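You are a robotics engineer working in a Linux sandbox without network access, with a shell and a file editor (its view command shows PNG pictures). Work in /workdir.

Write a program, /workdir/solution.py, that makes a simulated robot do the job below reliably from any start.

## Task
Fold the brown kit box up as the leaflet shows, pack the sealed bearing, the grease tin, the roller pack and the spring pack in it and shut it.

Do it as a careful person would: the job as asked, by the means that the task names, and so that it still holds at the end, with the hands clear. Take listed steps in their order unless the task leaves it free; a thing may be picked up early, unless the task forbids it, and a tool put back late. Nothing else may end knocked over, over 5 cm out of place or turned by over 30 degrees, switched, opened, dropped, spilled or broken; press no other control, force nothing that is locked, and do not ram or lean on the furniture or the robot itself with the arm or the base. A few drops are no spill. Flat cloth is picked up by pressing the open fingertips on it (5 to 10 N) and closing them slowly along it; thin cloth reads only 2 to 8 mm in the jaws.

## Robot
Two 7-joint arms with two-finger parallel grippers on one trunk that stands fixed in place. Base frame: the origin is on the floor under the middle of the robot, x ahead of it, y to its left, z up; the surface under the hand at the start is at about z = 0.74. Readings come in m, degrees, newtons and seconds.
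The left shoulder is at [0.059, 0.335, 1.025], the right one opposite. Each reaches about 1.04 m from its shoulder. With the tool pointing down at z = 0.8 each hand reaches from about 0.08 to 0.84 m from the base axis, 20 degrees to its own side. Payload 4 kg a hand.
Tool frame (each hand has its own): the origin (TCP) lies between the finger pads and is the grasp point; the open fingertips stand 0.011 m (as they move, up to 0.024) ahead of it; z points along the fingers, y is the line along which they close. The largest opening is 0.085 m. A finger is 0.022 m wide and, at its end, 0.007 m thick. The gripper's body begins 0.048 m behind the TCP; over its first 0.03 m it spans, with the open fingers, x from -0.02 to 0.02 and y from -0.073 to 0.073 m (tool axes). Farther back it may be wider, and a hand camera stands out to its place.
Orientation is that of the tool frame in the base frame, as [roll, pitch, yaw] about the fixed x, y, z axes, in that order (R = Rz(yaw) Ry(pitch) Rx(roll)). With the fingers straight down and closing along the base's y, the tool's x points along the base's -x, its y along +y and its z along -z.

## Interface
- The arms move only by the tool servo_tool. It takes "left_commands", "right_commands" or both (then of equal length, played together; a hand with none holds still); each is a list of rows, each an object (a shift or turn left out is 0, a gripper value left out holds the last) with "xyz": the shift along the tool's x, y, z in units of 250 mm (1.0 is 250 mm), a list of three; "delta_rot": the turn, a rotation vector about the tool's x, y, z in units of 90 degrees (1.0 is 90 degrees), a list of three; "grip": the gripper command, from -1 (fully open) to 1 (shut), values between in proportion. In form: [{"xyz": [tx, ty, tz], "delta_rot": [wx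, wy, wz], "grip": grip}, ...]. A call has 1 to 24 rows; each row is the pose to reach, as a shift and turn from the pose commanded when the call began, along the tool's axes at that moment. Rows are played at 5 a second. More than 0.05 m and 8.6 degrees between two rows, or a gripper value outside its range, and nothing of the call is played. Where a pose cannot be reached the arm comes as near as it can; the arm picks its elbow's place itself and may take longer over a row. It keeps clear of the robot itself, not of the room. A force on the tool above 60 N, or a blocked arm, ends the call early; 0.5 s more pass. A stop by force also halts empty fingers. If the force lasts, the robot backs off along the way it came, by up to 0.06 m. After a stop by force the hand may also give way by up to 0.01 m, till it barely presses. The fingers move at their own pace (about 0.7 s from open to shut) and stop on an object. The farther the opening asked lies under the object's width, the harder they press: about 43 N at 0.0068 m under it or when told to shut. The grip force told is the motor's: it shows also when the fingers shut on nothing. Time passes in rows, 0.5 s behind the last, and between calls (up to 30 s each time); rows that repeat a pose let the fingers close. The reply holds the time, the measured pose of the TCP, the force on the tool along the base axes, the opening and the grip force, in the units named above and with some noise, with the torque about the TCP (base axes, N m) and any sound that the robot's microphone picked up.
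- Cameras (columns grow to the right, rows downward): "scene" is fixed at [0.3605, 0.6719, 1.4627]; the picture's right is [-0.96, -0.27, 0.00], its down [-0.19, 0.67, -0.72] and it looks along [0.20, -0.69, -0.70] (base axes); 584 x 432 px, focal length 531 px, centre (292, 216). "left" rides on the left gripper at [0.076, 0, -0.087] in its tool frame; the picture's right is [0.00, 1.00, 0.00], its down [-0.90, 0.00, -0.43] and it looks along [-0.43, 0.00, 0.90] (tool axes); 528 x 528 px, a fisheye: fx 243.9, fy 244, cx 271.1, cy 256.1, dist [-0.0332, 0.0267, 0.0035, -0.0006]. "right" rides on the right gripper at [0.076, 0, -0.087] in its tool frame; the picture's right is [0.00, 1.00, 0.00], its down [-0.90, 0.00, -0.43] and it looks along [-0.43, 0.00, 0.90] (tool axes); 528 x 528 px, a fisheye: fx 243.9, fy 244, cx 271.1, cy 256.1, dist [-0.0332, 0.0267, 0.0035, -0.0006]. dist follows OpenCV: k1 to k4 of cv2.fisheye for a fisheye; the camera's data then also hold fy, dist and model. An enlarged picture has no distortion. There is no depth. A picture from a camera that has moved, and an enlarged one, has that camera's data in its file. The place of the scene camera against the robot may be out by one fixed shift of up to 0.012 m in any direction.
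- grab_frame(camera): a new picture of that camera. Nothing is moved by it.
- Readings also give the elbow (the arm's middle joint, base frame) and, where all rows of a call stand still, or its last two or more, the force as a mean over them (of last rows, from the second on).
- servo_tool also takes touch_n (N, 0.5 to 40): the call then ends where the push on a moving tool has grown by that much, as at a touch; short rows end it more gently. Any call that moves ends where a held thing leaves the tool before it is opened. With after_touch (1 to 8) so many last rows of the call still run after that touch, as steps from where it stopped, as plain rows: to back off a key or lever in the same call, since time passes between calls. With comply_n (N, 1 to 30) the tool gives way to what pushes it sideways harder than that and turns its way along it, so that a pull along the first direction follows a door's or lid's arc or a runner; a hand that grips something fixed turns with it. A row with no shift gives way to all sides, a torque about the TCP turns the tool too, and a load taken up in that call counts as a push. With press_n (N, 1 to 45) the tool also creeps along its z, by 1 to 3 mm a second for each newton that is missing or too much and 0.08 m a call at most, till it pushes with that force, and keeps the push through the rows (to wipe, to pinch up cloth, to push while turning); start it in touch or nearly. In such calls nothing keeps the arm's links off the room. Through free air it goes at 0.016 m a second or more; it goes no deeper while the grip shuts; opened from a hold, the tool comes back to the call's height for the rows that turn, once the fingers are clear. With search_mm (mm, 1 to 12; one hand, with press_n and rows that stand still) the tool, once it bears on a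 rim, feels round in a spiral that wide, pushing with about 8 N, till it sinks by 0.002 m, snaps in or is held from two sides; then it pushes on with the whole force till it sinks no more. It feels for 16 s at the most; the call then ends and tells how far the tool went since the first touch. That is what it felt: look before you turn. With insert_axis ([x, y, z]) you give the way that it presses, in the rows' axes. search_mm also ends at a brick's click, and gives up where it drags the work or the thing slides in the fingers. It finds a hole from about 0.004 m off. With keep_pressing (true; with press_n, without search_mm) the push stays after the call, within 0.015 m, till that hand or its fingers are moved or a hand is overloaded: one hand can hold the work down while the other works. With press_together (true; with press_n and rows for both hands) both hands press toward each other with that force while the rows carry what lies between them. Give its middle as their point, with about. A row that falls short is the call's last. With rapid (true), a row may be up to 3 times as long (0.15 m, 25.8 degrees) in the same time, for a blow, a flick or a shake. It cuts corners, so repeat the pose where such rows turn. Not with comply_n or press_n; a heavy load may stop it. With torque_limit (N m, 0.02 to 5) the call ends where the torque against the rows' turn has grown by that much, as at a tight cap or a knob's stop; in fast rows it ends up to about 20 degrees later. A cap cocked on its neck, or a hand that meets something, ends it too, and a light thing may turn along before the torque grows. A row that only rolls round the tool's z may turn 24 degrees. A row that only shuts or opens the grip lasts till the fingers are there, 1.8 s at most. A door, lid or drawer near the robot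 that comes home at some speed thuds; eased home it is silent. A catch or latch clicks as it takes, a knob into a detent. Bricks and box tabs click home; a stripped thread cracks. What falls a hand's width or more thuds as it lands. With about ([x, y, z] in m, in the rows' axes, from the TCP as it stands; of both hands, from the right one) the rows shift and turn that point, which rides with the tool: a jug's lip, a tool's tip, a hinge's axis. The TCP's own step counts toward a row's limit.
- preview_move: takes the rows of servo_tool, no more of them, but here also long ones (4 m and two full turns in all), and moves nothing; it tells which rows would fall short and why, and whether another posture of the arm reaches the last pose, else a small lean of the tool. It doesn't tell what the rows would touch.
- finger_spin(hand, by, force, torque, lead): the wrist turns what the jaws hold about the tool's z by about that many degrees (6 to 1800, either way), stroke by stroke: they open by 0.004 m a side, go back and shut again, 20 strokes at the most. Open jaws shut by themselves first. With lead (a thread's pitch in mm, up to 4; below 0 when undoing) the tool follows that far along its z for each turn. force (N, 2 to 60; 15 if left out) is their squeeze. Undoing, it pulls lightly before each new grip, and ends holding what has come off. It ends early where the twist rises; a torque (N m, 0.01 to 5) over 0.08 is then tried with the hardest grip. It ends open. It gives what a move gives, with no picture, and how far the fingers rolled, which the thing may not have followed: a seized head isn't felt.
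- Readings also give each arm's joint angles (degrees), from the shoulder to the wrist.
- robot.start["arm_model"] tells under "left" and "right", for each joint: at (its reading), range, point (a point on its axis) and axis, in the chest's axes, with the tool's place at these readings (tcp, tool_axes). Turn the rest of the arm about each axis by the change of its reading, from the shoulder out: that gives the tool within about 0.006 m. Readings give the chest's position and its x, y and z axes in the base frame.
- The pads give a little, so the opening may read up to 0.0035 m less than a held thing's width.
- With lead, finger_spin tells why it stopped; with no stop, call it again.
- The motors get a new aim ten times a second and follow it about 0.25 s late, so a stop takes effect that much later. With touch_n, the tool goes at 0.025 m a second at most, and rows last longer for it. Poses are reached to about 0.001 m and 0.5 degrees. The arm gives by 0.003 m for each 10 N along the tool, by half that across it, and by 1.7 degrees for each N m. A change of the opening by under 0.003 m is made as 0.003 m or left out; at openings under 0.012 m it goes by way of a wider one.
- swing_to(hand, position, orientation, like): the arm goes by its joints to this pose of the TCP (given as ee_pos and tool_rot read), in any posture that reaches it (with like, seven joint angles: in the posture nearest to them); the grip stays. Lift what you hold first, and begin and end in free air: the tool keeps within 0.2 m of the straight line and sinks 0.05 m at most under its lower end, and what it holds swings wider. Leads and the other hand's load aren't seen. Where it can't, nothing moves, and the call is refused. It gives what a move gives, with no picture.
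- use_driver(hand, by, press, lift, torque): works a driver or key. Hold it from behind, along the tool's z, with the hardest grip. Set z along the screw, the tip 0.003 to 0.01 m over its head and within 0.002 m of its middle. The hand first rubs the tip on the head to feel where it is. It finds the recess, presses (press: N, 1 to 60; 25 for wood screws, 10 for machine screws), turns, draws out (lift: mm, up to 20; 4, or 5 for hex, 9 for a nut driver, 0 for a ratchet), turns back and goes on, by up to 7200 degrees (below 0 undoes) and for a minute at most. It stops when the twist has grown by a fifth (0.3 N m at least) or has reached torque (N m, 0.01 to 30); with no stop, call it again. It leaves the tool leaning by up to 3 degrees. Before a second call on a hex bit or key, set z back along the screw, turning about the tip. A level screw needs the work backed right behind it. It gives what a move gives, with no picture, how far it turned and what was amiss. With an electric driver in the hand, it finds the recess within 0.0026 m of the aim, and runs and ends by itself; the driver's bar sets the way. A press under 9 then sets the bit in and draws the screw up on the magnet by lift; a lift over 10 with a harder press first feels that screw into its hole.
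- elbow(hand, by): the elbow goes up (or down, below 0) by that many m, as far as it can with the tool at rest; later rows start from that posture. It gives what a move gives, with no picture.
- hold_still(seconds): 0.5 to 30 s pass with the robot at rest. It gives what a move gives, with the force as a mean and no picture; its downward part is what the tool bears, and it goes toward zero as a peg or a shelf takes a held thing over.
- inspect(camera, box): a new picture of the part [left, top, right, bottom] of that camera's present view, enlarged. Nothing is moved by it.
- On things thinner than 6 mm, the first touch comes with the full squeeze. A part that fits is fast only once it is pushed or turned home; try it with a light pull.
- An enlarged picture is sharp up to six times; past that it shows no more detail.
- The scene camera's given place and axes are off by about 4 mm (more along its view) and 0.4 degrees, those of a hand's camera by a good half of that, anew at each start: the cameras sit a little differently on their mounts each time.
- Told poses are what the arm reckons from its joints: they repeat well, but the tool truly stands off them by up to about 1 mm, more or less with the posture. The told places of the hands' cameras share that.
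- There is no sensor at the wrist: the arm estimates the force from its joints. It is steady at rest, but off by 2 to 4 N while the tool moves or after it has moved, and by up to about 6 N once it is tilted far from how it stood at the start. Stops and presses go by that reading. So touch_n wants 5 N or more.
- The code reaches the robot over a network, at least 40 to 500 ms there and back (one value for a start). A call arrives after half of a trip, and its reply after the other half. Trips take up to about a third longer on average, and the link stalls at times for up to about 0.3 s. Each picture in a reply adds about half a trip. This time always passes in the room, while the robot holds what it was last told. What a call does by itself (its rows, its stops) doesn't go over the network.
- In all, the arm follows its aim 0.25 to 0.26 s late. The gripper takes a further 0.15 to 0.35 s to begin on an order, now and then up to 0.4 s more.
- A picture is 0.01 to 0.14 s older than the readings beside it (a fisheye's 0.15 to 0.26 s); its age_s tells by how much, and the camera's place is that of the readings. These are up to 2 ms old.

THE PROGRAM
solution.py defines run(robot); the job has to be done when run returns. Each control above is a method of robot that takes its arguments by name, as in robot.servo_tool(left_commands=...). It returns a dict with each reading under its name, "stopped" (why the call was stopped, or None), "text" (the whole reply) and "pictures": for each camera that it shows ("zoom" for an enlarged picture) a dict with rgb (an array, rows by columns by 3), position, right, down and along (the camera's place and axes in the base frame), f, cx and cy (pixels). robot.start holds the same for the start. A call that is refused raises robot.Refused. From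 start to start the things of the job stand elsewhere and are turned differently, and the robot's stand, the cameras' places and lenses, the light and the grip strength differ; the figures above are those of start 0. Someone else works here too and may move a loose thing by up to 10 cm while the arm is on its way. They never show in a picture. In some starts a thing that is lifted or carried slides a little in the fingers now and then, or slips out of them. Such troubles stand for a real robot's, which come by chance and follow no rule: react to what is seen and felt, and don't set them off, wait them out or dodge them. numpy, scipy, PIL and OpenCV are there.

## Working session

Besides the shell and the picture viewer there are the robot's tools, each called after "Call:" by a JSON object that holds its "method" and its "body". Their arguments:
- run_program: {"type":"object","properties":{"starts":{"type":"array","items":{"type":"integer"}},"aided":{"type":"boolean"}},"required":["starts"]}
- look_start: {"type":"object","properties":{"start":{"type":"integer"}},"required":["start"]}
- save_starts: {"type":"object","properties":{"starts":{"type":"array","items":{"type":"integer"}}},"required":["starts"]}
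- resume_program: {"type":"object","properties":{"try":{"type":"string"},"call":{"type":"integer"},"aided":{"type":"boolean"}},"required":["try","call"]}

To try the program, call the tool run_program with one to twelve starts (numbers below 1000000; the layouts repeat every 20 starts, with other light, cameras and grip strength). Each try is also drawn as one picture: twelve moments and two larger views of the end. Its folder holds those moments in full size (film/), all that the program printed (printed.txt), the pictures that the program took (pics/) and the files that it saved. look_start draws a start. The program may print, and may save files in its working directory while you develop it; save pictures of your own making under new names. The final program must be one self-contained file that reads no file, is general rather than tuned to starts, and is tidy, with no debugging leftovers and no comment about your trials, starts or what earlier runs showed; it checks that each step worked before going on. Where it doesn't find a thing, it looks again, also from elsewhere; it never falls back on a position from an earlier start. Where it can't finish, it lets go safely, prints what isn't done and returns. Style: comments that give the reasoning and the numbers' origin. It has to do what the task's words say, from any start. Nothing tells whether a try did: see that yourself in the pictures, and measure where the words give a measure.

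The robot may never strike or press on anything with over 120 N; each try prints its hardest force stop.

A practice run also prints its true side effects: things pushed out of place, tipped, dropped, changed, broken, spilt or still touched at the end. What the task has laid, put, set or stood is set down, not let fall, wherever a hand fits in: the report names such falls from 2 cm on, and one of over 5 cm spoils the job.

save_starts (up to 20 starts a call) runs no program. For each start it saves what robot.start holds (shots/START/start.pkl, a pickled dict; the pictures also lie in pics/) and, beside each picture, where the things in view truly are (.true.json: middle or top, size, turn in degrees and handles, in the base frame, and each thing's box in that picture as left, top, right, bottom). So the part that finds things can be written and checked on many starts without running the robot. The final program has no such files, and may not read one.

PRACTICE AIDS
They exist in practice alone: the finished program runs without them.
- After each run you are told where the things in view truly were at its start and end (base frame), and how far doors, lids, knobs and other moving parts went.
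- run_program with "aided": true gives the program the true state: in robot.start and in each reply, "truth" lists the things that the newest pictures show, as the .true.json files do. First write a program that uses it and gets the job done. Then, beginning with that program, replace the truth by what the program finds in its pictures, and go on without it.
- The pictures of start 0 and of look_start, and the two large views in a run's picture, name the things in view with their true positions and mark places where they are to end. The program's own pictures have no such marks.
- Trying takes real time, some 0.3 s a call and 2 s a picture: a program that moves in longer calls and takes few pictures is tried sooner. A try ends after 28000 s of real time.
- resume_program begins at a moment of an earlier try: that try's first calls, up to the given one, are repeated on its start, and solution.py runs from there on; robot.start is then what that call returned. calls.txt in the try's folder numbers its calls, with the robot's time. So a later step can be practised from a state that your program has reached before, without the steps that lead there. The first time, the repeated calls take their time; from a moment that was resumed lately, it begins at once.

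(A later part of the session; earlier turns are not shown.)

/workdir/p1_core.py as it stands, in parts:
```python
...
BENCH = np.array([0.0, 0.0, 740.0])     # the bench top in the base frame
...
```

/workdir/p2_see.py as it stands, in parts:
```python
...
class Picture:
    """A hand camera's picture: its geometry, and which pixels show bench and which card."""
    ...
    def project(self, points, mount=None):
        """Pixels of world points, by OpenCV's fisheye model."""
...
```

```bash
cd /workdir && cat p3_bench.py && cat t_map.py
```

```text
# ------------------------------------------------------------------ the bench and the parts

CELL = 4.0                              # of the top view, which covers all that the arms reach
CORNER = np.array([100.0, -700.0])
GRID = np.dstack([*(np.mgrid[:225, :350] * CELL + CORNER[:, None, None]), np.zeros((225, 350))])
FINGERS_ROW = 285                       # below this row a hand's picture shows its own fingers


def disc(diameter):
    n = int(diameter / CELL) // 2 * 2 + 1
    return cv2.getStructuringElement(cv2.MORPH_ELLIPSE, (n, n))


def opened(mask, diameter):
    """What is left of a top view without its parts narrower than diameter."""
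    return cv2.morphologyEx(mask.astype(np.uint8), cv2.MORPH_OPEN, disc(diameter)) > 0


def distance_from(mask):
    """Each cell's distance from a region of the top view, negative inside it."""
    def to_zero(m):
        return cv2.distanceTransform(m.astype(np.uint8), cv2.DIST_L2, 5)
    return np.clip((to_zero(~mask) - to_zero(mask)) * CELL, -500, 500)


def look_up(top_view, points):
    cell = np.rint((points[..., :2] - CORNER) / CELL).astype(int)
    return top_view[cell[..., 0].clip(0, GRID.shape[0] - 1), cell[..., 1].clip(0, GRID.shape[1] - 1)]


def top_view(pictures, layer):
    """The cells for which layer(picture) holds in any of the pictures."""
    return np.any([p.at(layer(p), p.project(GRID)) > 0.5 for p in pictures], 0)


def blobs(mask):
    count, labels = cv2.connectedComponents(mask.astype(np.uint8))
    return [GRID[labels == i][:, :2] for i in range(1, count)]


def find_blank(pictures):
    """The flat blank: the largest patch of card, lid toward either end of its long axis."""
    patches = blobs(opened(top_view(pictures, lambda p: p.card), 40))
    near_bench = distance_from(opened(top_view(pictures, lambda p: p.bench), 30)) < 60
    if not patches:
        return None
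    patch = max(patches, key=lambda cells: look_up(near_bench, cells).sum())
    axis = np.linalg.eigh(np.cov(patch.T))[1][:, 1]
    guesses = []
    for v in (axis, -axis):
        x, y = patch.mean(0) + 60 * v   # the floor's middle lies 60 mm before the blank's
        guess = dict(dict.fromkeys(CREASES, 0.0), x=x, y=y, yaw=np.degrees(np.arctan2(-v[0], v[1])))
        guesses.append(climb(lambda b: overlap(b, pictures), guess, dict(x=16, y=16, yaw=4), 3))
    return max(guesses, key=lambda b: overlap(b, pictures))


# The bearing (52 x 18) and the tin (49 x 20) are handled alike, and so are the two packs.
Kind = namedtuple("Kind", "name outline height width radius")
ROUND = Kind("round part", 25.3 * np.column_stack([cos(np.arange(0, 360, 20)), sin(np.arange(0, 360, 20))]), 19, 50, 26)
PACK = Kind("pack", np.array([(28, 18), (-28, 18), (-28, -18), (28, -18)], float), 22, 36, 33)
Part = namedtuple("Part", "kind x y yaw")


def part_points(part, z):
    return Frame(*part[1:]).world(with_z(part.kind.outline, z))


def foreign(picture, box):
    """The pixels that show neither the bench nor the box: 1, bench or box: -1, unknown: 0."""
    known = picture.bench | (picture.card & (cv2.dilate(picture.silhouette(faces(box)), np.ones((5, 5))) > 0))
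    layer = np.where(known, -1.0, 1.0).astype(np.float32)
    layer[FINGERS_ROW:] = 0
    return layer


def fit_part(spot, pictures, layers, floor=0.0):
    """The part whose silhouette suits what lies near spot best, or None if none does."""
    def counts(kind, trial, margin=1.0):
        """Sum of the layers within the silhouette, and its area."""
        part = Part(kind._replace(outline=kind.outline * margin), trial["x"], trial["y"], trial["yaw"])
        corners = np.vstack([part_points(part, floor), part_points(part, floor + kind.height * margin)])
        total = np.zeros(2)
        for picture, layer in zip(pictures, layers):
            hull = cv2.convexHull(np.rint(picture.project(corners) * 8).astype(np.int32))
            left, top = np.maximum(hull.min((0, 1)) // 8, 0)
            right, bottom = np.maximum(hull.max((0, 1)) // 8 + 2, 0)
            window = layer[top:bottom, left:right]
            if window.size:
                mask = cv2.fillConvexPoly(np.zeros(window.shape, np.uint8), hull - (8 * left, 8 * top), 1, shift=3)
                total += window[mask > 0].sum(), abs(window[mask > 0]).sum()
        return total

    fits = []
    for kind, yaws in ((ROUND, [0]), (PACK, range(0, 180, 30))):
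        for yaw in yaws:
            steps = dict(x=4, y=4, yaw=12) if kind is PACK else dict(x=4, y=4)
            trial = climb(lambda t: counts(kind, t)[0], dict(x=spot[0], y=spot[1], yaw=yaw), steps, 4)
            inside, area = counts(kind, trial)
            fits.append((inside, area, kind, trial))
    inside, area, kind, trial = max(fits, key=lambda fit: fit[0])
    around, wider = counts(kind, trial, 1.4) - (inside, area)
    # A part fills its silhouette, and most of the ground round it is bare.
    if area > 150 and inside > 0.7 * area and around < -0.2 * wider:
        return Part(kind, trial["x"], trial["y"], trial["yaw"])
    return None


class Bench:
    """A top view of the bench: where it ends and what else stands on it."""

    def __init__(self, pictures, box):
        bare = opened(top_view(pictures, lambda p: p.bench), 8)
        cells = np.argwhere(opened(bare, 30))[:, ::-1].astype(np.int32)
        self.top = cv2.fillConvexPoly(np.zeros(bare.shape, np.uint8), cv2.convexHull(cells), 1) > 0
        self.inside = -distance_from(self.top)
        self.taken = self.top & ~bare & ~top_view(
            pictures, lambda p: p.card & (cv2.dilate(p.silhouette(faces(box)), np.ones((5, 5))) > 0))
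        self.parts = self.find_parts(pictures, box)
        others = self.taken & (self.inside > 8) & ~self.under_box(box, 10)
        for part in self.parts:
            others &= np.linalg.norm(GRID[..., :2] - part[1:3], axis=2) > part.kind.radius + 14
        self.others = opened(others | opened(self.taken, 70), 0)
        self.clear = distance_from(self.others)
        # Whatever is broad may be tall, like the leaflet; leads and the like lie flat.
        self.clear_of_tall = distance_from(opened(self.taken, 70))

    @staticmethod
    def under_box(box, margin):
        mask = np.zeros(GRID.shape[:2], np.uint8)
        for outline in faces(box, (0,)):
            cv2.fillPoly(mask, [np.rint((outline[:, 1::-1] - CORNER[::-1]) / CELL).astype(np.int32)], 1)
        return distance_from(mask > 0) < margin

    def find_parts(self, pictures, box):
        """The parts that lie on the bench.  They hide it from every side, and unlike leads
        they are broader than 26 mm."""
        layers = [foreign(p, box) for p in pictures]
        by_picture = dict(zip(map(id, pictures), layers))
        hidden = (top_view(pictures, lambda p: by_picture[id(p)] > 0)
                  & ~top_view(pictures, lambda p: p.bench | (by_picture[id(p)] < 0)))
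        parts = []
        for cells in blobs(opened(hidden & (self.inside > -10), 22)):
            if 700 < len(cells) * CELL ** 2 < 6000:
                parts.append(fit_part(cells.mean(0), pictures, layers))
        return [part for part in parts if part]
exec(open('p1_core.py').read()+open('p2_see.py').read()+open('p3_bench.py').read())
import pickle,json,sys,time,glob
TP=json.load(open('true_poses.json')); ims=[]
for i in list(map(int,sys.argv[1:])):
    if glob.glob(f'views/{i}.pkl'): A=[d for d in pickle.load(open(f'views/{i}.pkl','rb')) if d['cam']!='scene']; D=[d for d in A if d['tag'] in('start','survey')]
    else: S=pickle.load(open(f'shots/{i}/start.pkl','rb')); A=D=[dict(cam=h,pic=S['pictures'][h]) for h in HANDS]
    M={h:np.zeros(6) for h in HANDS}; P=[Picture(d['pic'],M[d['cam']]) for d in D]; t0=time.time()
    box=find_blank(P); t1=time.time(); box,n=refine(box,[Picture(d['pic'],M[d['cam']]) for d in A],mounts=list(M.values())); t2=time.time(); B=Bench(P,box)
    T={}
    for f in glob.glob(f'shots/{i}/pics/*.true.json'):
        for t in json.load(open(f))['things']: T[t['name']]=t
    o=''
    for p in B.parts:
        nm=min((k for k in T if k.split()[0] in('sealed','grease','roller','spring')),key=lambda k:np.hypot(T[k]['centre'][0]*1000-p.x,T[k]['centre'][1]*1000-p.y)); t=T[nm]
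        o+=f" {nm[:3]}:{p.kind.name[0]} {np.hypot(t['centre'][0]*1000-p.x,t['centre'][1]*1000-p.y):.0f}"+(f"/{wrap(p.yaw-t['yaw'],180):.0f}" if p.kind is PACK else '')
    print(i,np.round([box['x']-TP[i][0]*1000,box['y']-TP[i][1]*1000,box['yaw']-TP[i][2]],1),n,f'{misfit(box,P):.3f} t {t1-t0:.1f} {t2-t1:.1f} {time.time()-t2:.1f}',o)
    im=np.zeros(GRID.shape,np.uint8); im[B.top]=(90,140,90); im[B.under_box(box,0)]=(90,140,200); im[B.others]=(255,255,255); im[B.clear_of_tall<0]=(0,0,255)
    for p in B.parts: cv2.fillPoly(im,[np.int32((part_points(p,0)[:,1::-1]-CORNER[::-1])/CELL)],(255,100,0))
    ims.append(im[::-1,::-1])
while len(ims)%4: ims.append(ims[0]*0)
cv2.imwrite('pics/a.png',np.vstack([np.hstack(ims[k:k+4]) for k in range(0,len(ims),4)]))
```

```bash
cd /workdir && cat lib.py tray.py
```

```text
import numpy as np, cv2, math, time
from scipy.spatial.transform import Rotation as Rot
np.set_printoptions(precision=4,suppress=True,linewidth=160)
def rpy(r): return Rot.from_euler('xyz', r, degrees=True).as_matrix()
DOWN=np.array([[-1.,0,0],[0,1,0],[0,0,-1]])
def Rz(d): return Rot.from_euler('z',d,degrees=True).as_matrix()
def Ry(d): return Rot.from_euler('y',d,degrees=True).as_matrix()
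def Rx(d): return Rot.from_euler('x',d,degrees=True).as_matrix()
HANDS=('left','right'); ONLY=None
def grip_of(w): return float(np.clip(1-2*w/0.085,-1,1))
class B:
    def __init__(s,robot):
        s.r=robot; s.last=robot.start; s.p={}; s.R={}; s.g={}
        for h in HANDS:
            s.sync(h); s.g[h]=grip_of(s.last[h+'_opening'])
        s.T={}; s.carry=False
    def sync(s,h):
        s.p[h]=np.array(s.last[h+'_ee_pos']); s.R[h]=rpy(s.last[h+'_tool_rot'])
    def swing(s,h,p,R,like=None):
        kw={} if like is None else dict(like=list(map(float,like)))
        s.last=s.r.swing_to(hand=h,position=list(map(float,p)),orientation=list(Rot.from_matrix(R).as_euler('xyz',degrees=True)),**kw)
        s.p[h]=np.array(p,float); s.R[h]=R
        s.show(h,'swing')
    def move(s,step=0.03,turn=7,settle=0,**kw):
        """left=[(p,R,g),...]; waypoints of both hands are paired"""
        W={h:kw.pop(h) for h in HANDS if h in kw}
        n=max(len(w) for w in W.values())
        seq={h:[] for h in W}; cur={h:(s.p[h],s.R[h],s.g[h]) for h in W}
        for i in range(n):
            tgt={}
            for h in W:
                w=W[h][min(i,len(W[h])-1)]
                tgt[h]=(np.array(w[0],float),w[1],cur[h][2] if len(w)<3 or w[2] is None else w[2])
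            k=1
            for h in W:
                k=max(k,int(np.ceil(max(np.linalg.norm(tgt[h][0]-cur[h][0])/step,Rot.from_matrix(cur[h][1].T@tgt[h][1]).magnitude()*57.3/turn)-1e-6)))
            for h in W:
                w=Rot.from_matrix(cur[h][1].T@tgt[h][1]).as_rotvec()
                for j in range(1,k+1):
                    f=j/k
                    seq[h].append((cur[h][0]+(tgt[h][0]-cur[h][0])*f,cur[h][1]@Rot.from_rotvec(w*f).as_matrix(),cur[h][2]+(tgt[h][2]-cur[h][2])*f))
                cur[h]=tgt[h]
        for h in W: seq[h]+=[seq[h][-1]]*settle
        N=len(next(iter(seq.values()))); i=0
        G=min(gap(*[seq[h][k] if h in W else (s.p[h],s.R[h],s.g[h]) for h in HANDS]) for k in range(N))
        if G<0.012:
            import traceback; print('  GAP %.0f'%(G*1000),[f'{f.name}:{f.lineno}' for f in traceback.extract_stack()[-3:-1]])
            if G<-0.004 and not (type(s.r).__name__=='Dry'): raise RuntimeError('gap')
        while i<N:
            j=i; rows={h:[] for h in W}
            while j<N and j-i<24 and all(Rot.from_matrix(s.R[h].T@seq[h][j][1]).magnitude()<2.8 for h in W):
                for h in W:
                    p,R,g=seq[h][j]
                    row=dict(xyz=list(s.R[h].T@(p-s.p[h])/0.25),delta_rot=list(Rot.from_matrix(s.R[h].T@R).as_rotvec(degrees=True)/90))
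                    if abs(g-s.g[h])>1e-9: row['grip']=float(np.clip(g,-1,1))
                    rows[h].append(row)
                j+=1
            s.last=s.r.servo_tool(**{h+'_commands':rows[h] for h in W},**kw)
            for h in W: s.p[h],s.R[h],s.g[h]=seq[h][j-1]
            if s.last['stopped']:
                print('STOP',s.last['stopped'])
                for h in W: s.sync(h)
                if 'left the tool' in s.last['stopped'] and not s.carry:
                    return s.move(step=step,turn=turn,settle=settle,**{h:[x for x in seq[h][max(i,0):] ][-1:] for h in W},**kw)
                if 'touch_n' not in kw: raise RuntimeError('stopped')
                return False
            extra=[l for l in s.last['text'].split('\n') if l and not l.startswith(('stops so','left_','right_','chest','clock','left joints','right joints','truth'))]
            if extra: print('   TXT',extra)
            i=j
        return True
    def show(s,h,tag=''):
        L=s.last
        if (type(s.r).__name__=='Dry'): return
        print(f"{tag} t={L['clock']} {h} err",((np.array(L[h+'_ee_pos'])-s.p[h])*1000).round(1),'rot',round(Rot.from_matrix(s.R[h].T@rpy(L[h+'_tool_rot'])).magnitude()*57.3,1),'F',L[h+'_contact_force'],'w',round(L[h+'_opening']*1000,1),*(['q',np.round(L[h+'_joint angles']).astype(int)] if tag in('swing','q') else []))
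    def truth(s,cams=('scene',),tag='',quiet=False):
        T={}
        for c in cams:
            r=s.r.grab_frame(camera=c) if isinstance(c,str) else s.r.inspect(camera=c[0],box=c[1])
            for t in r['truth'] if isinstance(r['truth'],list) else r['truth']['things']: T[t['name'].replace('brown kit box ','')]=t
        s.T.update(T); s.keep(T)
        if not quiet and not (type(s.r).__name__=='Dry'):
            b=T.get('brown kit box')
            print('  T',tag,(b['centre'][:2],round(s.yaw,1),b['tilt']) if b else None,' '.join(f"{SHORT.get(n,n)}={t['now']:.0f}" for n,t in sorted(T.items()) if 'now' in t and abs(t['now'])>1.5 and (ONLY is None or SHORT.get(n,n) in ONLY)))
        return T
    def keep(s,T):
        if 'brown kit box' in T:
            b=T['brown kit box']; s.c=np.array([b['centre'][0],b['centre'][1],0.74]); s.yaw=(b['yaw']%360)-180
            for n in ('front wall','back wall'):
                if n in T:
                    a=np.array(T[n]['axis'])*(1 if n[0]=='f' else -1); s.yaw=(s.yaw+math.degrees(math.atan2(a[1],a[0])))/2; break
    def W(s,u,v,z): return s.c+Rz(s.yaw)@np.array([u,v,z])/1000
    def tip(s,uvz,Rb,w=0.0,side=0,dx=0):
        """pose that puts the fingertip (mid, or pad-face end of finger side=+-1) at uvz (mm, box frame); w opening in mm"""
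        R=Rz(s.yaw)@Rb
        return (s.W(*uvz)-R@np.array([dx,side*w/2,tipz(w)])/1000,R,grip_of(w/1000))
def tipz(w):
    return 11+ (math.sqrt(57.15**2-(w/2-5.3)**2)-math.sqrt(57.15**2-(42.5-5.3)**2))*0.95
SHORT={'left side':'Ls','right side':'Rs','left front ear':'Lf','right front ear':'Rf','left back ear':'Lb','right back ear':'Rb','front wall':'F','wall top':'T','inner wall':'I','back wall':'B','lid':'lid','lid flap':'flap','left lid wing':'Lw','right lid wing':'Rw'}
def hold(b,h,uvz,Rb,F,w=0.0,side=0,n=3):
    """press the fingertip down at uvz until the force on the tool is F (box axes)"""
    u,v,z=uvz
    b.move(**{h:[b.tip((u,v,z+10),Rb,w,side)]},settle=0)
    b.move(**{h:[b.tip((u,v,z-3),Rb,w,side)]},settle=2,step=0.005)
    Fw=Rz(b.yaw)@np.array(F,float)
    for i in range(n):
        e=np.array(b.last[h+'_contact_force'])-Fw
        b.move(**{h:[(b.p[h]+e/2500,b.R[h])]},settle=2,step=0.005)
    b.show(h,'hold')
def ori(az,lu=0,lv=0): return Ry(lu)@Rx(-lv)@Rz(az-180)@DOWN
def sind(a): return math.sin(math.radians(a))
def cosd(a): return math.cos(math.radians(a))
def press(b,h,uv,Rb,F,z=3,n=2):
    """closed fingertip presses at uv with force F (box axes)"""
    u,v=uv
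    lift=7*abs(Rb[2,1])+11*abs(Rb[2,0])
    b.move(**{h:[b.tip((u,v,z+lift+6),Rb)]},settle=2)
    tare=np.array(b.last[h+'_contact_force'])
    b.move(**{h:[b.tip((u,v,z+lift-F[2]/4),Rb)]},settle=2,step=0.005)
    Fw=Rz(b.yaw)@np.array(F,float)
    for i in range(n):
        e=np.array(b.last[h+'_contact_force'])-tare-Fw
        b.move(**{h:[(b.p[h]+e/1800,b.R[h])]},settle=2,step=0.005)
    b.show(h,'press')
def rise(b,h,z):
    p=b.p[h].copy(); p[2]=0.74+z/1000
    return (p,b.R[h])
def hand_spheres(w):
    t=tipz(w); S=[]
    for s in (1,-1):
        y=w/2
        S+=[(x,s*(y+3.5),t-z,7) for x in(-5,5) for z in (5,16,28)]
        S+=[(0,s*(y+11),t-42,15),(0,s*(y*.75+24),t-62,16),(0,s*(y*.35+42),-65,17),(0,s*(46+y*.35),-80,15)]
    S+=[(0,0,-80,34),(0,0,-105,39),(0,0,-135,40)]+[(0,0,z,42) for z in (-165,-195,-225,-255,-285)]+[(0,0,-309,52)]
    S+=[(82,0,-100,27),(55,0,-122,18),(-42,0,-112,26)]+[(56,y,-157,25) for y in (-26,0,26)]
    return np.array(S,float)/1000
def world_spheres(p,R,g):
    S=hand_spheres((1-g)*42.5); return S[:,:3]@R.T+p,S[:,3]
def gap(a,c):
    A,ra=world_spheres(*a);C,rc=world_spheres(*c)
    return (np.linalg.norm(A[:,None]-C[None],axis=2)-ra[:,None]-rc[None]).min()
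def ready(b):
    b.swing('left',b.W(-20,120,240),Rz(b.yaw)@ori(90),[20,25,0,105,0,45,-108])
    b.swing('right',b.W(0,-150,240),Rz(b.yaw)@ori(0),[15,25,0,105,0,45,15])
def side(b,s):
    Rh=ori(0,-s*10,-35)
    Rl=ori(90,s*3)
    b.move(left=[b.tip((s*137,120,120),Rl,85,s)],right=[b.tip((-s*40,-70,110),Rh)],step=0.045)
    b.move(left=[b.tip((s*137,0,60),Rl,85,s)],right=[b.tip((-s*40,0,50),Rh)],step=0.045)
    press(b,'right',(-s*40,0),Rh,(-s*4,0,24))
    b.move(left=[b.tip((s*137,0,6),Rl,85,s)])
    b.move(left=[b.tip((s*137,0,-2),Rl,85,s),b.tip((s*121,0,-3),Rl,85,s)],settle=1,step=0.005); b.show('left','pre')
    arc=[b.tip((s*(81.5+r*cosd(a)),0,-1+r*sind(a)),Rl,85,s) for a,r in ((10,40),(20,40),(30,40.5),(45,41.5),(58,42.5),(70,43.5))]
    b.move(left=arc,step=0.005); b.show('left','lift')
    b.move(left=[b.tip((s*135,0,43),Rl,85,s),b.tip((s*135,0,60),Rl,85,s)],step=0.02)
    b.move(left=[b.tip((s*140,0,60),Rl,0)],settle=1)
    b.truth(['left'])
    b.move(left=[b.tip((s*137,0,15),Rl,0)])
    A=lambda a,r=37: b.tip((s*(81.5+r*cosd(a)+7+1.5*sind(a)),0,1.5+r*sind(a)-1.5*cosd(a)),Rl)
    b.move(left=[A(35,40),A(55,39),A(70,38),A(90),A(110),A(128),A(145),A(160),A(177)],step=0.007,settle=1); b.show('left','over'); b.truth(['left'])
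    b.move(left=[A(150),A(128),A(110),A(90),b.tip((s*105,0,42),Rl),b.tip((s*105,0,90),Rl)],step=0.015); b.truth(['left'])
    b.move(left=[b.tip((s*105,120,120),Rl)],right=[b.tip((-s*40,-70,110),Rh)],step=0.045)
def ear(b,h,s,e):
    """s=+1 far, e=+1 front"""
    R=ori(90*e); w=44; z=26; inner=-s*e
    P=lambda i,o,w=w,z=z: b.tip((s*(81.5-i),e*(83+o),z),R,w,inner)   # pad face of inner finger: i inward of the hinge, o beyond it
    b.move(**{h:[P(-42,14,z=85),P(-42,14)]})
    b.move(**{h:[P(-25,30),P(-6,40),P(14,36),P(27,20),P(29,0),P(22,-18)]},step=0.01); b.truth([h])
    b.move(**{h:[P(17,-21,30),P(12,-22,19),P(7.5,-22,9)]},step=0.004,settle=2); b.show(h,'pinch'); b.truth([h])
    b.move(**{h:[P(22,-16,40),P(29,2,44),P(27,22,44),P(27,22,44,85)]},step=0.015); b.truth([h])
def ears(b,e):
    h,o=('left','right') if e>0 else ('right','left')
    Rh=ori(0,0,-e*20)
    b.move(**{h:[b.tip((-80,e*140,130),ori(90*e),52)],o:[b.tip((0,-e*100,130),Rh)]},step=0.045)
    b.move(**{o:[b.tip((0,-e*50,80),Rh)]})
    press(b,o,(0,-e*50),Rh,(0,0,20),n=1)
    for s in (-1,1): ear(b,h,s,e)
    b.move(**{h:[b.tip((0,e*140,130),ori(90*e),52)],o:[b.tip((0,-e*60,90),Rh)]},step=0.045)
    b.move(**{o:[b.tip((0,-e*110,130),Rh)]},step=0.045)
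def span(b,pi,po):
    """pad-face ends of the inner and outer finger at (v,z)"""
    d=np.array(po,float)-pi; w=np.hypot(*d); lean=math.degrees(math.atan2(-d[1],d[0]))
    return b.tip((0,po[0],po[1]),ori(0,0,lean),min(w,85),-1)
def tipmeas(b,h,w,side):
    L=b.last; p=np.array(L[h+'_ee_pos'])+rpy(L[h+'_tool_rot'])@np.array([0,side*w/2,tipz(w)])/1000
    return Rz(-b.yaw)@(p-b.c)*1000
def front_lift(b):
    Rh=ori(0,0,-25); Rl=ori(0,0,3)   # tool y=-v: outer finger is side -1
    b.move(left=[b.tip((0,196,110),Rl,85,-1)],right=[b.tip((0,-30,90),Rh)],step=0.045)
    press(b,'right',(0,-30),Rh,(0,3,24))
    L=lambda v,z: b.tip((0,v,z),Rl,85,-1)
    b.move(left=[L(196,6)])
    b.move(left=[L(196,-1),L(180,-1.5)],settle=2,step=0.005); b.show('left','pre')
    e=tipmeas(b,'left',85,-1); print('edge',e); d=e[1]-188.5
    b.move(left=[L(v+d,z) for v,z in ((180,8),(178,16),(174,24),(168,34))],step=0.005); b.show('left','top'); b.truth(['left'])
    b.move(left=[L(v+d,z) for v,z in ((174,26),(180,18),(184,14),(192,14),(200,14))],step=0.004); b.truth(['left'])
def front_up(b):
    O=lambda v,z,l: b.tip((0,v,z),ori(0,0,l),34,-1)
    b.move(left=[O(200,14,30)],settle=1); b.move(left=[O(198,3.5,30),O(181,3.5,30)],step=0.008); b.show('left','scoop'); b.truth(['left'])
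    for a,l in ((10,30),(20,28),(35,25),(50,20),(70,15),(88,10)):
        b.move(left=[O(86.5+89*cosd(a),1.5+89*sind(a),l)],step=0.01); b.show('left',f'{a}'); b.truth(['left'])
    for v,z in ((72,87),(60,78),(54,70)):
        b.move(left=[O(v,z,5)],step=0.008); b.show('left',f'{v},{z}'); b.truth(['left'])
    b.move(left=[O(62,80,5),O(80,88,5),O(110,86,5),O(140,78,5),O(155,74,5),O(155,125,5)],step=0.012); b.truth(['left'])
def hold_sides(b):
    Rn=ori(-90)
    b.move(right=[b.tip((0,-35,90),ori(0,0,-25))]); b.move(right=[b.tip((0,-84,90),Rn,85)])
    b.move(right=[b.tip((0,-84,z),Rn,w) for z,w in ((58,85),(44,85),(38,78),(33,72))],step=0.006,settle=2); b.show('right','hold'); b.truth(['right'])
def front_roll(b):
    b.move(left=[span(b,(130,130),(165,60))]); b.move(left=[span(b,(115,110),(145,32))]); b.truth(['left'])
    for pi,po in (((63,106),(87,36)),((62,80),(87,34)),((56,68),(87,33)),((52,56),(87,32)),((52,45),(87,30)),((55,36),(87,27)),((61,28),(87,24)),((68,23),(87,21)),((75,20),(87,19)),((81,18),(86,18))):
        b.move(left=[span(b,pi,po)],step=0.008,settle=2); b.show('left',f'{pi}'); b.truth(['left'])
        if b.last['left_contact_force'][2]>30 or b.last['left_opening']*1000>np.hypot(pi[0]-po[0],pi[1]-po[1])+15: return
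    b.move(left=[span(b,(68,18),(98,18))],settle=3); b.truth(['left'])
def front_over(b):
    R=ori(0,0,10)
    C=lambda v,z: b.tip((0,v,z),R,0)
    b.move(left=[C(165,125)],settle=2); b.move(left=[C(165,62)])
    for v,z in ((130,76),(100,84),(75,84),(58,72),(50,56),(48,44),(50,34),(55,26)):
        b.move(left=[C(v,z)],step=0.008); b.show('left',f'{v},{z}'); b.truth(['left'])
        if b.last['left_contact_force'][2]>25: break
    b.move(left=[C(48,46),C(52,60),C(66,74),C(90,82),C(120,82),C(135,82),C(135,125)],step=0.012); b.truth(['left'])
```

```bash
cd /workdir && cat lid.py close_e1.py
```

```text
def wall_grip(b,u=0,z=22,lu=0):
    R=ori(0,lu)
    b.move(left=[b.tip((u,83,90),R,40)]); b.move(left=[b.tip((u,83,z),R,40)])
    b.move(left=[b.tip((u,83,z),R,8)],settle=1); b.move(left=[(b.p['left'],b.R['left'],1)],settle=2); b.show('left','grip')
def drag(b,x,y,yaw):
    c=np.array([x,y,.74]); Q=Rz(yaw-b.yaw)
    b.move(left=[(c+Q@(b.p['left']-b.c),Q@b.R['left'])],step=0.02,turn=4,settle=2); b.c=c; b.yaw=yaw
def wall_release(b):
    b.move(left=[(b.p['left'],b.R['left'],grip_of(.04))],settle=2); b.move(left=[rise(b,'left',110)])
def flat_flap(b,h,hinge,n,L,Rb,side,pre=9.5):
    """hinge (u,v), outward normal n"""
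    hinge=np.array(hinge,float); n=np.array(n,float)
    P=lambda d,z,w=85: b.tip((*(hinge+n*d),z),Rb,w,side if w else 0)
    b.move(**{h:[P(L+8,70)]}); b.move(**{h:[P(L+8,6)]})
    b.move(**{h:[P(L+8,-2),P(L-pre,-3)]},settle=1,step=0.005); b.show(h,'pre')
    r=L-pre+1
    b.move(**{h:[P((r+k)*cosd(a),-1+(r+k)*sind(a)) for a,k in ((10,0),(20,0),(30,.5),(45,1.5),(58,2.5),(70,3.5))]},step=0.004); b.show(h,'lift'); b.truth([h])
    b.move(**{h:[P(L*.8,L*.8),P(L+8,L*.8),P(L+8,60)]},step=0.01)
    b.move(**{h:[P(L+10,60,0)]},settle=1); b.truth([h])
    b.move(**{h:[P(L+8,10,0)]})
    A=lambda a,r=L-9: P(r*cosd(a)+7+1.5*sind(a),1.5+r*sind(a)-1.5*cosd(a),0)
    b.move(**{h:[A(35),A(55),A(70),A(90),A(110),A(128),A(145),A(160),A(177),P(-L+15,4,0)]},step=0.007,settle=1); b.show(h,'over'); b.truth([h])
    b.move(**{h:[A(150),A(128),A(110),A(90),P(15,35,0),P(15,90,0)]},step=0.015); b.truth([h])
def chain(a,l,s,n=0):
    """(v,z) of the point s along the lid, n off its inner face, back wall at a, lid crease at l"""
    v=-86.5-49*cosd(a); z=1.5+49*sind(a); t=a+l
    return v-s*cosd(t)+n*sind(t), z+s*sind(t)+n*cosd(t)
def repinch(b,s):
    h='right';e=-1;R=ori(90*e); w=44; z=26; inner=-s*e
    P=lambda i,o,w=w,z=z: b.tip((s*(81.5-i),e*(83+o),z),R,w,inner)
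    b.move(**{h:[P(27,30,z=85),P(27,30)]})
    b.move(**{h:[P(29,0),P(22,-18)]},step=0.01)
    b.move(**{h:[P(17,-21,30),P(12,-22,19),P(7.5,-22,9)]},step=0.004,settle=2); b.show(h,'pinch'); b.truth([h])
    b.move(**{h:[P(22,-16,40),P(29,2,44),P(27,22,44),P(27,22,44,85)]},step=0.015); b.truth([h])
def tilt(b,a,p0,R0):
    piv=b.W(0,88,0); Q=Rz(b.yaw)@Rx(-a)@Rz(-b.yaw)
    return (piv+Q@(p0-piv),Q@R0)
def raise_lid(b,s=175):
    p0,R0=b.p['left'],b.R['left']; R=ori(0,0,-45)
    b.move(left=[tilt(b,9,p0,R0)],right=[b.tip((0,-365,110),R,0)],turn=3)
    b.move(right=[b.tip((0,-360,14),R,0),b.tip((0,-135.5-s,14),R,0)]); b.truth(['right','left','scene'])
    b.move(left=[(p0,R0)],right=[b.tip((0,*chain(12,0,s,-9)),R,0)],turn=3,settle=1); b.truth(['right','left','scene'])
    for a,lean in ((25,-45),(45,-40),(65,-30),(80,-25),(96,-20)):
        b.move(right=[b.tip((0,*chain(a,0,s,-9)),ori(0,0,lean),0)],settle=1,step=.015); b.show('right',f'{a}'); b.truth(['left','scene','right'])
def wing_pose(b,sg,a,th,s=128,w=0,ao=None,beta=15,d=20):
    o=a if ao is None else ao
    S=np.array([0,-cosd(o),sind(o)]); N=np.array([0,sind(o),cosd(o)]); Wd=np.array([sg*cosd(th),0,0])+N*sind(th)
    z=-(S*cosd(beta)+Wd*sind(beta)); x=sg*(Wd*cosd(beta)-S*sind(beta))
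    R=np.array([x,np.cross(z,x),z]).T
    return b.tip(np.array([sg*77,*chain(a,0,128)])+Wd*d-z*(s-128),R,w)
def fold_wing(b,sg,rest=42,a=60):
    b.move(right=[wing_pose(b,sg,rest,0,215,70,a)]); b.truth(['right'])
    b.move(right=[wing_pose(b,sg,rest,0,128,70,a),wing_pose(b,sg,a,0,128,30)],step=.02); b.truth(['right'])
    b.move(right=[wing_pose(b,sg,a,0,128,0)],settle=2); b.show('right','q'); b.truth(['right'])
    for th in (30,60,95,50):
        b.move(right=[wing_pose(b,sg,a,th)],turn=5,settle=1); b.show('right',f'{th}'); b.truth(['right','left'])
    b.move(right=[wing_pose(b,sg,a,50,w=40)],settle=1);b.move(right=[wing_pose(b,sg,rest,50,128,50,a),wing_pose(b,sg,rest,50,215,50,a)]); b.truth(['right','left'])
def flap_pose(b,a,th,d=15,w=0,ao=None,u=-25):
    t=(a if ao is None else ao)+th
    return b.tip((u,*(np.array(chain(a,0,163))+d*np.array([-cosd(t),sind(t)]))),ori(0,0,t-90),w)
def fold_flap(b,rest=42):
    b.move(right=[flap_pose(b,rest,0,90,85,45)]); b.truth(['right'])
    b.move(right=[flap_pose(b,rest,0,15,85,45),flap_pose(b,55,0,15,30)],step=.02)
    b.move(right=[flap_pose(b,55,0)],settle=2); b.show('right','q'); b.truth(['right'])
    for a,th in ((50,25),(42,50),(36,75),(30,105),(30,75),(30,52)):
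        b.move(right=[flap_pose(b,a,th)],turn=5,settle=1); b.show('right',f'{th}'); b.truth(['right','left'])
    b.move(right=[flap_pose(b,30,52,w=40)],settle=1); b.move(right=[flap_pose(b,30,52,90,40)]); b.truth(['right','left','scene'])
def pack(b,h,name,uv,width):
    t=b.T[name]; c=np.array(t['centre']); 
    az=0 if width>40 else (t['yaw']+90)%180-90
    R=ori(az); at=lambda z,w:(np.array([c[0],c[1],.74+(z+tipz(width))/1000]),R,grip_of(w/1000))
    b.move(**{h:[at(200,width+24)]},step=.04); b.move(**{h:[at(60,width+24)]},settle=3); f0=b.last[h+'_mean force'][2]
    b.move(**{h:[at(5,width+24)]}); b.move(**{h:[at(5,width-8)]},settle=3); b.show(h,'grip')
    b.move(**{h:[at(60,width-8)]},settle=4); print(name,'weight',f0-b.last[h+'_mean force'][2])
    b.move(**{h:[at(200,width-8)]})
    R=Rz(b.yaw)@ori(0); c=b.W(*uv,0)
    b.move(**{h:[at(200,width-8)]},step=.04); b.move(**{h:[at(20,width-8),at(8,width-8)]},settle=1); b.show(h,'put')
    b.move(**{h:[at(8,width+7)]},settle=2); b.move(**{h:[at(200,width+7)]}); b.truth([h])
ONLY=("B","lid","Lw","Rw","flap")
def run(robot):
    b=B(robot); b.truth(['left','right','scene'])
    c0=b.c.copy()
    def look(tag): print(tag,b.last['left_contact_force'],b.last['right_contact_force'],b.last['left_opening']); b.truth(['left','right','scene']); b.c=c0; b.yaw=0
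    Rr=ori(0,0,-30)
    b.move(left=[rise(b,'left',190)],right=[rise(b,'right',190)])
    b.move(left=[b.tip((-60,60,190),ori(0,0,15),85)],right=[b.tip((60,-130,170),Rr,0)])
    b.move(right=[b.tip((0,-120,120),Rr,0),b.tip((0,-110,36),Rr,0),b.tip((0,-95,36),Rr,0)]); 
    def P(phi,th,lean,off=0,r=28):
        H=np.array(chain(89,91-phi,163)); ps=phi-th
        q=H+r*np.array([cosd(ps),sind(ps)])+(1.5+off)*np.array([-sind(ps),cosd(ps)])
        return b.tip((0,*q),ori(0,0,lean),85,-1)
    b.move(left=[P(27,52,15,30),P(27,52,15,2)]); 
    b.move(left=[P(phi,th,15) for phi,th in ((30,65),(30,80),(29,92),(25,102),(19,106),(14,105),(11,103))],step=.006,settle=1); look('in')
    b.move(left=[P(11,103,15,10),P(14,103,15,12)],step=.006);b.move(left=[rise(b,'left',130)]); look('free')
    R=ori(0,0,15)
    b.move(left=[b.tip((0,60,100),R,0)],settle=2)
    for z in (70,62,56,53,51,49,47):
        b.move(left=[b.tip((0,60,z),R,0)],settle=2,step=.008); b.show('left',str(z)); look(z)
    b.move(left=[b.tip((0,60,100),R,0)],right=[b.tip((0,-115,36),Rr,0)],step=.01); look('free')
    b.move(left=[b.tip((-40,120,190),R,0)],right=[b.tip((0,-150,190),Rr,0)]); look('free')
    robot.hold_still(seconds=30); look('30')
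    robot.hold_still(seconds=30); look('60')
```

```bash
cd /workdir && python3 t_map.py 1 3 4 8 13 14 18 19; cat dry.py; cat mk.sh; python3 - <<'E'
import pickle
A=pickle.load(open('views/3.pkl','rb'))
print([(d['cam'],d['tag']) for d in A])
E
cat shots/3/pics/000_left.true.json | python3 -c "
import json,sys
for t in json.load(sys.stdin)['things']:
    if 'box' not in t['name']: print(t)"
```

```text
1 [-0.4  0.6 -0. ] 2304 0.000 t 0.7 1.3 2.4  rol:p 2/1 gre:r 0 spr:p 4/2
3 [-0.3 -1.2  0.2] 2088 0.000 t 0.4 1.3 1.6  gre:r 1 rol:p 3/-0 spr:p 2/-1
4 [-0.5  0.5  0.1] 2320 0.000 t 0.4 1.4 1.1  rol:p 1/0 spr:p 3/1
8 [-0.5  0.7 -0.1] 2151 0.000 t 0.4 1.4 1.5  rol:p 3/-2 spr:p 4/2 gre:r 2
13 [ 0.2  1.  -0.1] 1496 0.001 t 0.4 2.6 1.1  spr:p 4/-2 gre:r 3 rol:p 2/0
14 [ 0.4  0.  -0.1] 2322 0.000 t 0.6 1.4 1.6  spr:p 2/-4 rol:p 1/0 gre:r 2
18 [-0.3  0.6 -0.2] 1771 0.000 t 0.5 1.1 2.1  rol:p 4/2 gre:r 2 spr:p 3/1
19 [1.3 0.3 0.2] 2442 0.000 t 0.7 2.0 1.0  spr:p 2/2 gre:r 1 rol:p 2/1
"""Offline stand-in for the robot: kinematics only."""
import numpy as np, pickle, json, sys, importlib.util, traceback
from scipy.spatial.transform import Rotation as Rot
from lib import world_spheres, gap
def rv(a,t):
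    K=np.array([[0,-a[2],a[1]],[a[2],0,-a[0]],[-a[1],a[0],0]]); return np.eye(3)+np.sin(t)*K+(1-np.cos(t))*K@K
class Arm:
    def __init__(s,m,chest):
        s.q0=np.radians(m['at']);s.P=np.array(m['point'])+chest;s.A=np.array(m['axis']);s.A/=np.linalg.norm(s.A,axis=1)[:,None]
        s.t=np.array(m['tcp'])+chest;s.R=Rot.from_matrix(np.array(m['tool_axes']).T).as_matrix();s.lim=np.radians(m['range']);s.q=s.q0.copy()
    def fk(s,q):
        R=np.eye(3);t=np.zeros(3);P=[];A=[]
        for i in range(7):
            p=R@s.P[i]+t;a=R@s.A[i];P.append(p);A.append(a);Q=rv(a,q[i]-s.q0[i]);R=Q@R;t=Q@(t-p)+p
        return R@s.t+t,R@s.R,np.array(P),np.array(A)
    def ik(s,p,R,q=None,n=12,null=0.03):
        q=s.q.copy() if q is None else q.copy()
        for it in range(n):
            t,Rc,P,A=s.fk(q);e=np.r_[p-t,0.3*Rot.from_matrix(R@Rc.T).as_rotvec()]
            J=np.r_[np.cross(A,t-P).T,0.3*A.T];Ji=J.T@np.linalg.inv(J@J.T+1e-4*np.eye(6))
            g=-np.clip(q-(s.lim[:,1]-.35),0,9)*5+np.clip(s.lim[:,0]+.35-q,0,9)*5;g[2]-=q[2]
            d=Ji@e+(np.eye(7)-Ji@J)@g*null*(it<n-3);d*=min(1,.4/np.abs(d).max());q=np.clip(q+d,s.lim[:,0],s.lim[:,1])
            if it>2 and np.abs(e).max()<2e-4: break
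        return q,np.abs(e).max()
class Dry:
    dry=True
    class Refused(Exception): pass
    def __init__(s,i):
        s.i=i;s.start=pickle.load(open(f'shots/{i}/start.pkl','rb'));S=s.start
        s.arm={h:Arm(S['arm_model'][h],np.array(S['chest position'])) for h in('left','right')}
        s.pose={h:[np.array(S[h+'_ee_pos']),Rot.from_euler('xyz',S[h+'_tool_rot'],degrees=True).as_matrix(),-1] for h in s.arm}
        x,y,a=json.load(open('true_poses.json'))[i]
        s.truth=[dict(name='brown kit box',centre=[x,y,.741],yaw=a+180,tilt=0)];s.t=0;s.issues={};s.c=np.array([x,y,.74]);s.a=np.radians(a);s.calls=0
    def reply(s):
        r=dict(stopped=None,text='',clock=round(s.t,1),truth=s.truth,pictures={});s.calls+=1
        for h,(p,R,g) in s.pose.items():
            r.update({h+'_ee_pos':list(p),h+'_tool_rot':list(Rot.from_matrix(R).as_euler('xyz',degrees=True)),h+'_contact_force':[0,0,0],h+'_moment':[0,0,0],h+'_opening':(1-g)*.0425,h+'_joint angles':list(np.degrees(s.arm[h].q)),h+'_grip_force':0})
        return r
    def note(s,kind,val):
        st=[f for f in traceback.extract_stack() if f.filename.endswith('solution.py') and f.name not in('move','run','swing','press','play')]
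        k=(kind,f'{st[0].name}:{st[0].lineno}' if st else 'run');s.issues[k]=max(s.issues.get(k,-1e9),round(val))
    def check(s,h,err):
        q=s.arm[h].q;l=s.arm[h].lim
        if err>.002: s.note(h[0]+' unreached',err*1000)
        m=np.degrees(np.minimum(q-l[:,0],l[:,1]-q))
        if m.min()<6: s.note(h[0]+f' limit j{m.argmin()+1}',6-m.min())
        A,r=world_spheres(*s.pose[h]);u=(A[:,0]-s.c[0])*np.cos(s.a)+(A[:,1]-s.c[1])*np.sin(s.a)
        over=(u+r-(.18+.35*(A[:,2]-.74)))[A[:,2]<1.05]
        if len(over) and over.max()>0: s.note(h[0]+' leaflet',over.max()*1000)
        low=(.745+r-A[:,2])[r>.01].max()
        if low>0 and not any(f.name=='press' for f in traceback.extract_stack()): s.note(h[0]+' bench',low*1000)
        L=[]
        for k in s.arm:
            P=s.arm[k].fk(s.arm[k].q)[2];L.append(np.vstack([np.linspace(P[1],P[3],8),np.linspace(P[3],P[5],8),np.linspace(P[5],P[6],4)]))
        d=np.linalg.norm(L[0][:,None]-L[1][None],axis=2).min()
        if d<.12: s.note('links',(.12-d)*1000)
    def servo_tool(s,**kw):
        base={h:list(s.pose[h]) for h in s.arm};prev={h:list(s.pose[h]) for h in s.arm}
        n=len(kw.get('left_commands') or kw['right_commands']);assert n<=24
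        for i in range(n):
            for h in s.arm:
                if h+'_commands' not in kw: continue
                row=kw[h+'_commands'][i];p,R,_=base[h]
                new=[p+R@np.array(row.get('xyz',[0,0,0]))*.25,R@Rot.from_rotvec(np.array(row.get('delta_rot',[0,0,0]))*90,degrees=True).as_matrix(),row.get('grip',s.pose[h][2])]
                assert np.linalg.norm(new[0]-s.pose[h][0])<=.05 and np.degrees(Rot.from_matrix(s.pose[h][1].T@new[1]).magnitude())<=8.6
                s.pose[h]=new;q,e=s.arm[h].ik(new[0],new[1]);j=np.degrees(np.abs(q-s.arm[h].q)).max();s.arm[h].q=q
                if j>25: s.note(h[0]+' jump',j)
                if i%2==0 or i==n-1: s.check(h,e)
        s.t+=n*.2+.7;return s.reply()
    def swing_to(s,hand,position,orientation,like=None):
        R=Rot.from_euler('xyz',orientation,degrees=True).as_matrix();a=s.arm[hand]
        a.q,e=a.ik(np.array(position),R,np.radians(like) if like else None,60);s.pose[hand][:2]=np.array(position),R;s.check(hand,e);s.t+=5;return s.reply()
    def grab_frame(s,**k): return s.reply()
    inspect=hold_still=elbow=grab_frame
if __name__=='__main__':
    sp=importlib.util.spec_from_file_location('solution','/workdir/solution.py');m=importlib.util.module_from_spec(sp);sp.loader.exec_module(m)
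    for i in map(int,sys.argv[1:]):
        r=Dry(i);m.run(r);print(i,'t',round(r.t),'calls',r.calls,'; '.join(f'{k[0]}@{k[1]}={v}' for k,v in r.issues.items()))
#!/bin/bash
cat lib.py "$@" > solution.py; python3 -m py_compile solution.py
[('left', 'start'), ('right', 'start'), ('scene', 'start'), ('left', 'survey'), ('right', 'survey'), ('scene', 'survey'), ('left', 'az90'), ('right', 'az90'), ('left', 'az0'), ('right', 'az0')]
{'name': 'sealed bearing', 'centre': [0.702, 0.244, 0.749], 'size': [0.052, 0.052, 0.018], 'yaw': 133.0, 'tilt': 0, 'foot_top_z': [0.74, 0.758], 'box': [294, 298, 326, 327]}
{'name': 'grease tin', 'centre': [0.433, 0.254, 0.75], 'size': [0.049, 0.049, 0.02], 'yaw': -131.0, 'tilt': 0, 'foot_top_z': [0.74, 0.76], 'box': [309, 124, 351, 165]}
{'name': 'roller pack', 'centre': [0.466, -0.343, 0.751], 'size': [0.056, 0.036, 0.022], 'yaw': -97.0, 'tilt': 0, 'foot_top_z': [0.74, 0.762], 'box': [5, 185, 34, 215]}
{'name': 'spring pack', 'centre': [0.612, -0.391, 0.751], 'size': [0.056, 0.036, 0.022], 'yaw': 43.0, 'tilt': 0, 'foot_top_z': [0.74, 0.762], 'box': [17, 249, 39, 279]}
```

```bash
cd /workdir && cat > t_zoom.py <<'E'
exec(open('p1_core.py').read()+open('p2_see.py').read()+open('p3_bench.py').read())
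import pickle,json,sys,glob
rows=[]
for i in (1,3,4,13):
    A=[d for d in pickle.load(open(f'views/{i}.pkl','rb')) if d['cam']!='scene' and d['tag'] in('start','survey')]
    T={}
    for f in glob.glob(f'shots/{i}/pics/*.true.json'):
        for t in json.load(open(f))['things']: T[t['name']]=t
    c=np.array(T['sealed bearing']['centre'])*1000-BENCH
    row=[]
    for d in A:
        p=Picture(d['pic'],np.zeros(6)); x,y=np.clip(p.project(c).astype(int),30,497)
        im=d['pic']['rgb'][y-30:y+30,x-30:x+30,::-1]; m=np.uint8(p.bench[y-30:y+30,x-30:x+30,None]*np.array([255,255,255]))
        row+= [cv2.resize(a,None,fx=2.2,fy=2.2,interpolation=cv2.INTER_NEAREST) for a in (im,m)]
    rows.append(np.hstack(row))
cv2.imwrite('pics/a.png',np.vstack(rows))
E
python3 t_zoom.py
```

```text
(no output)
```

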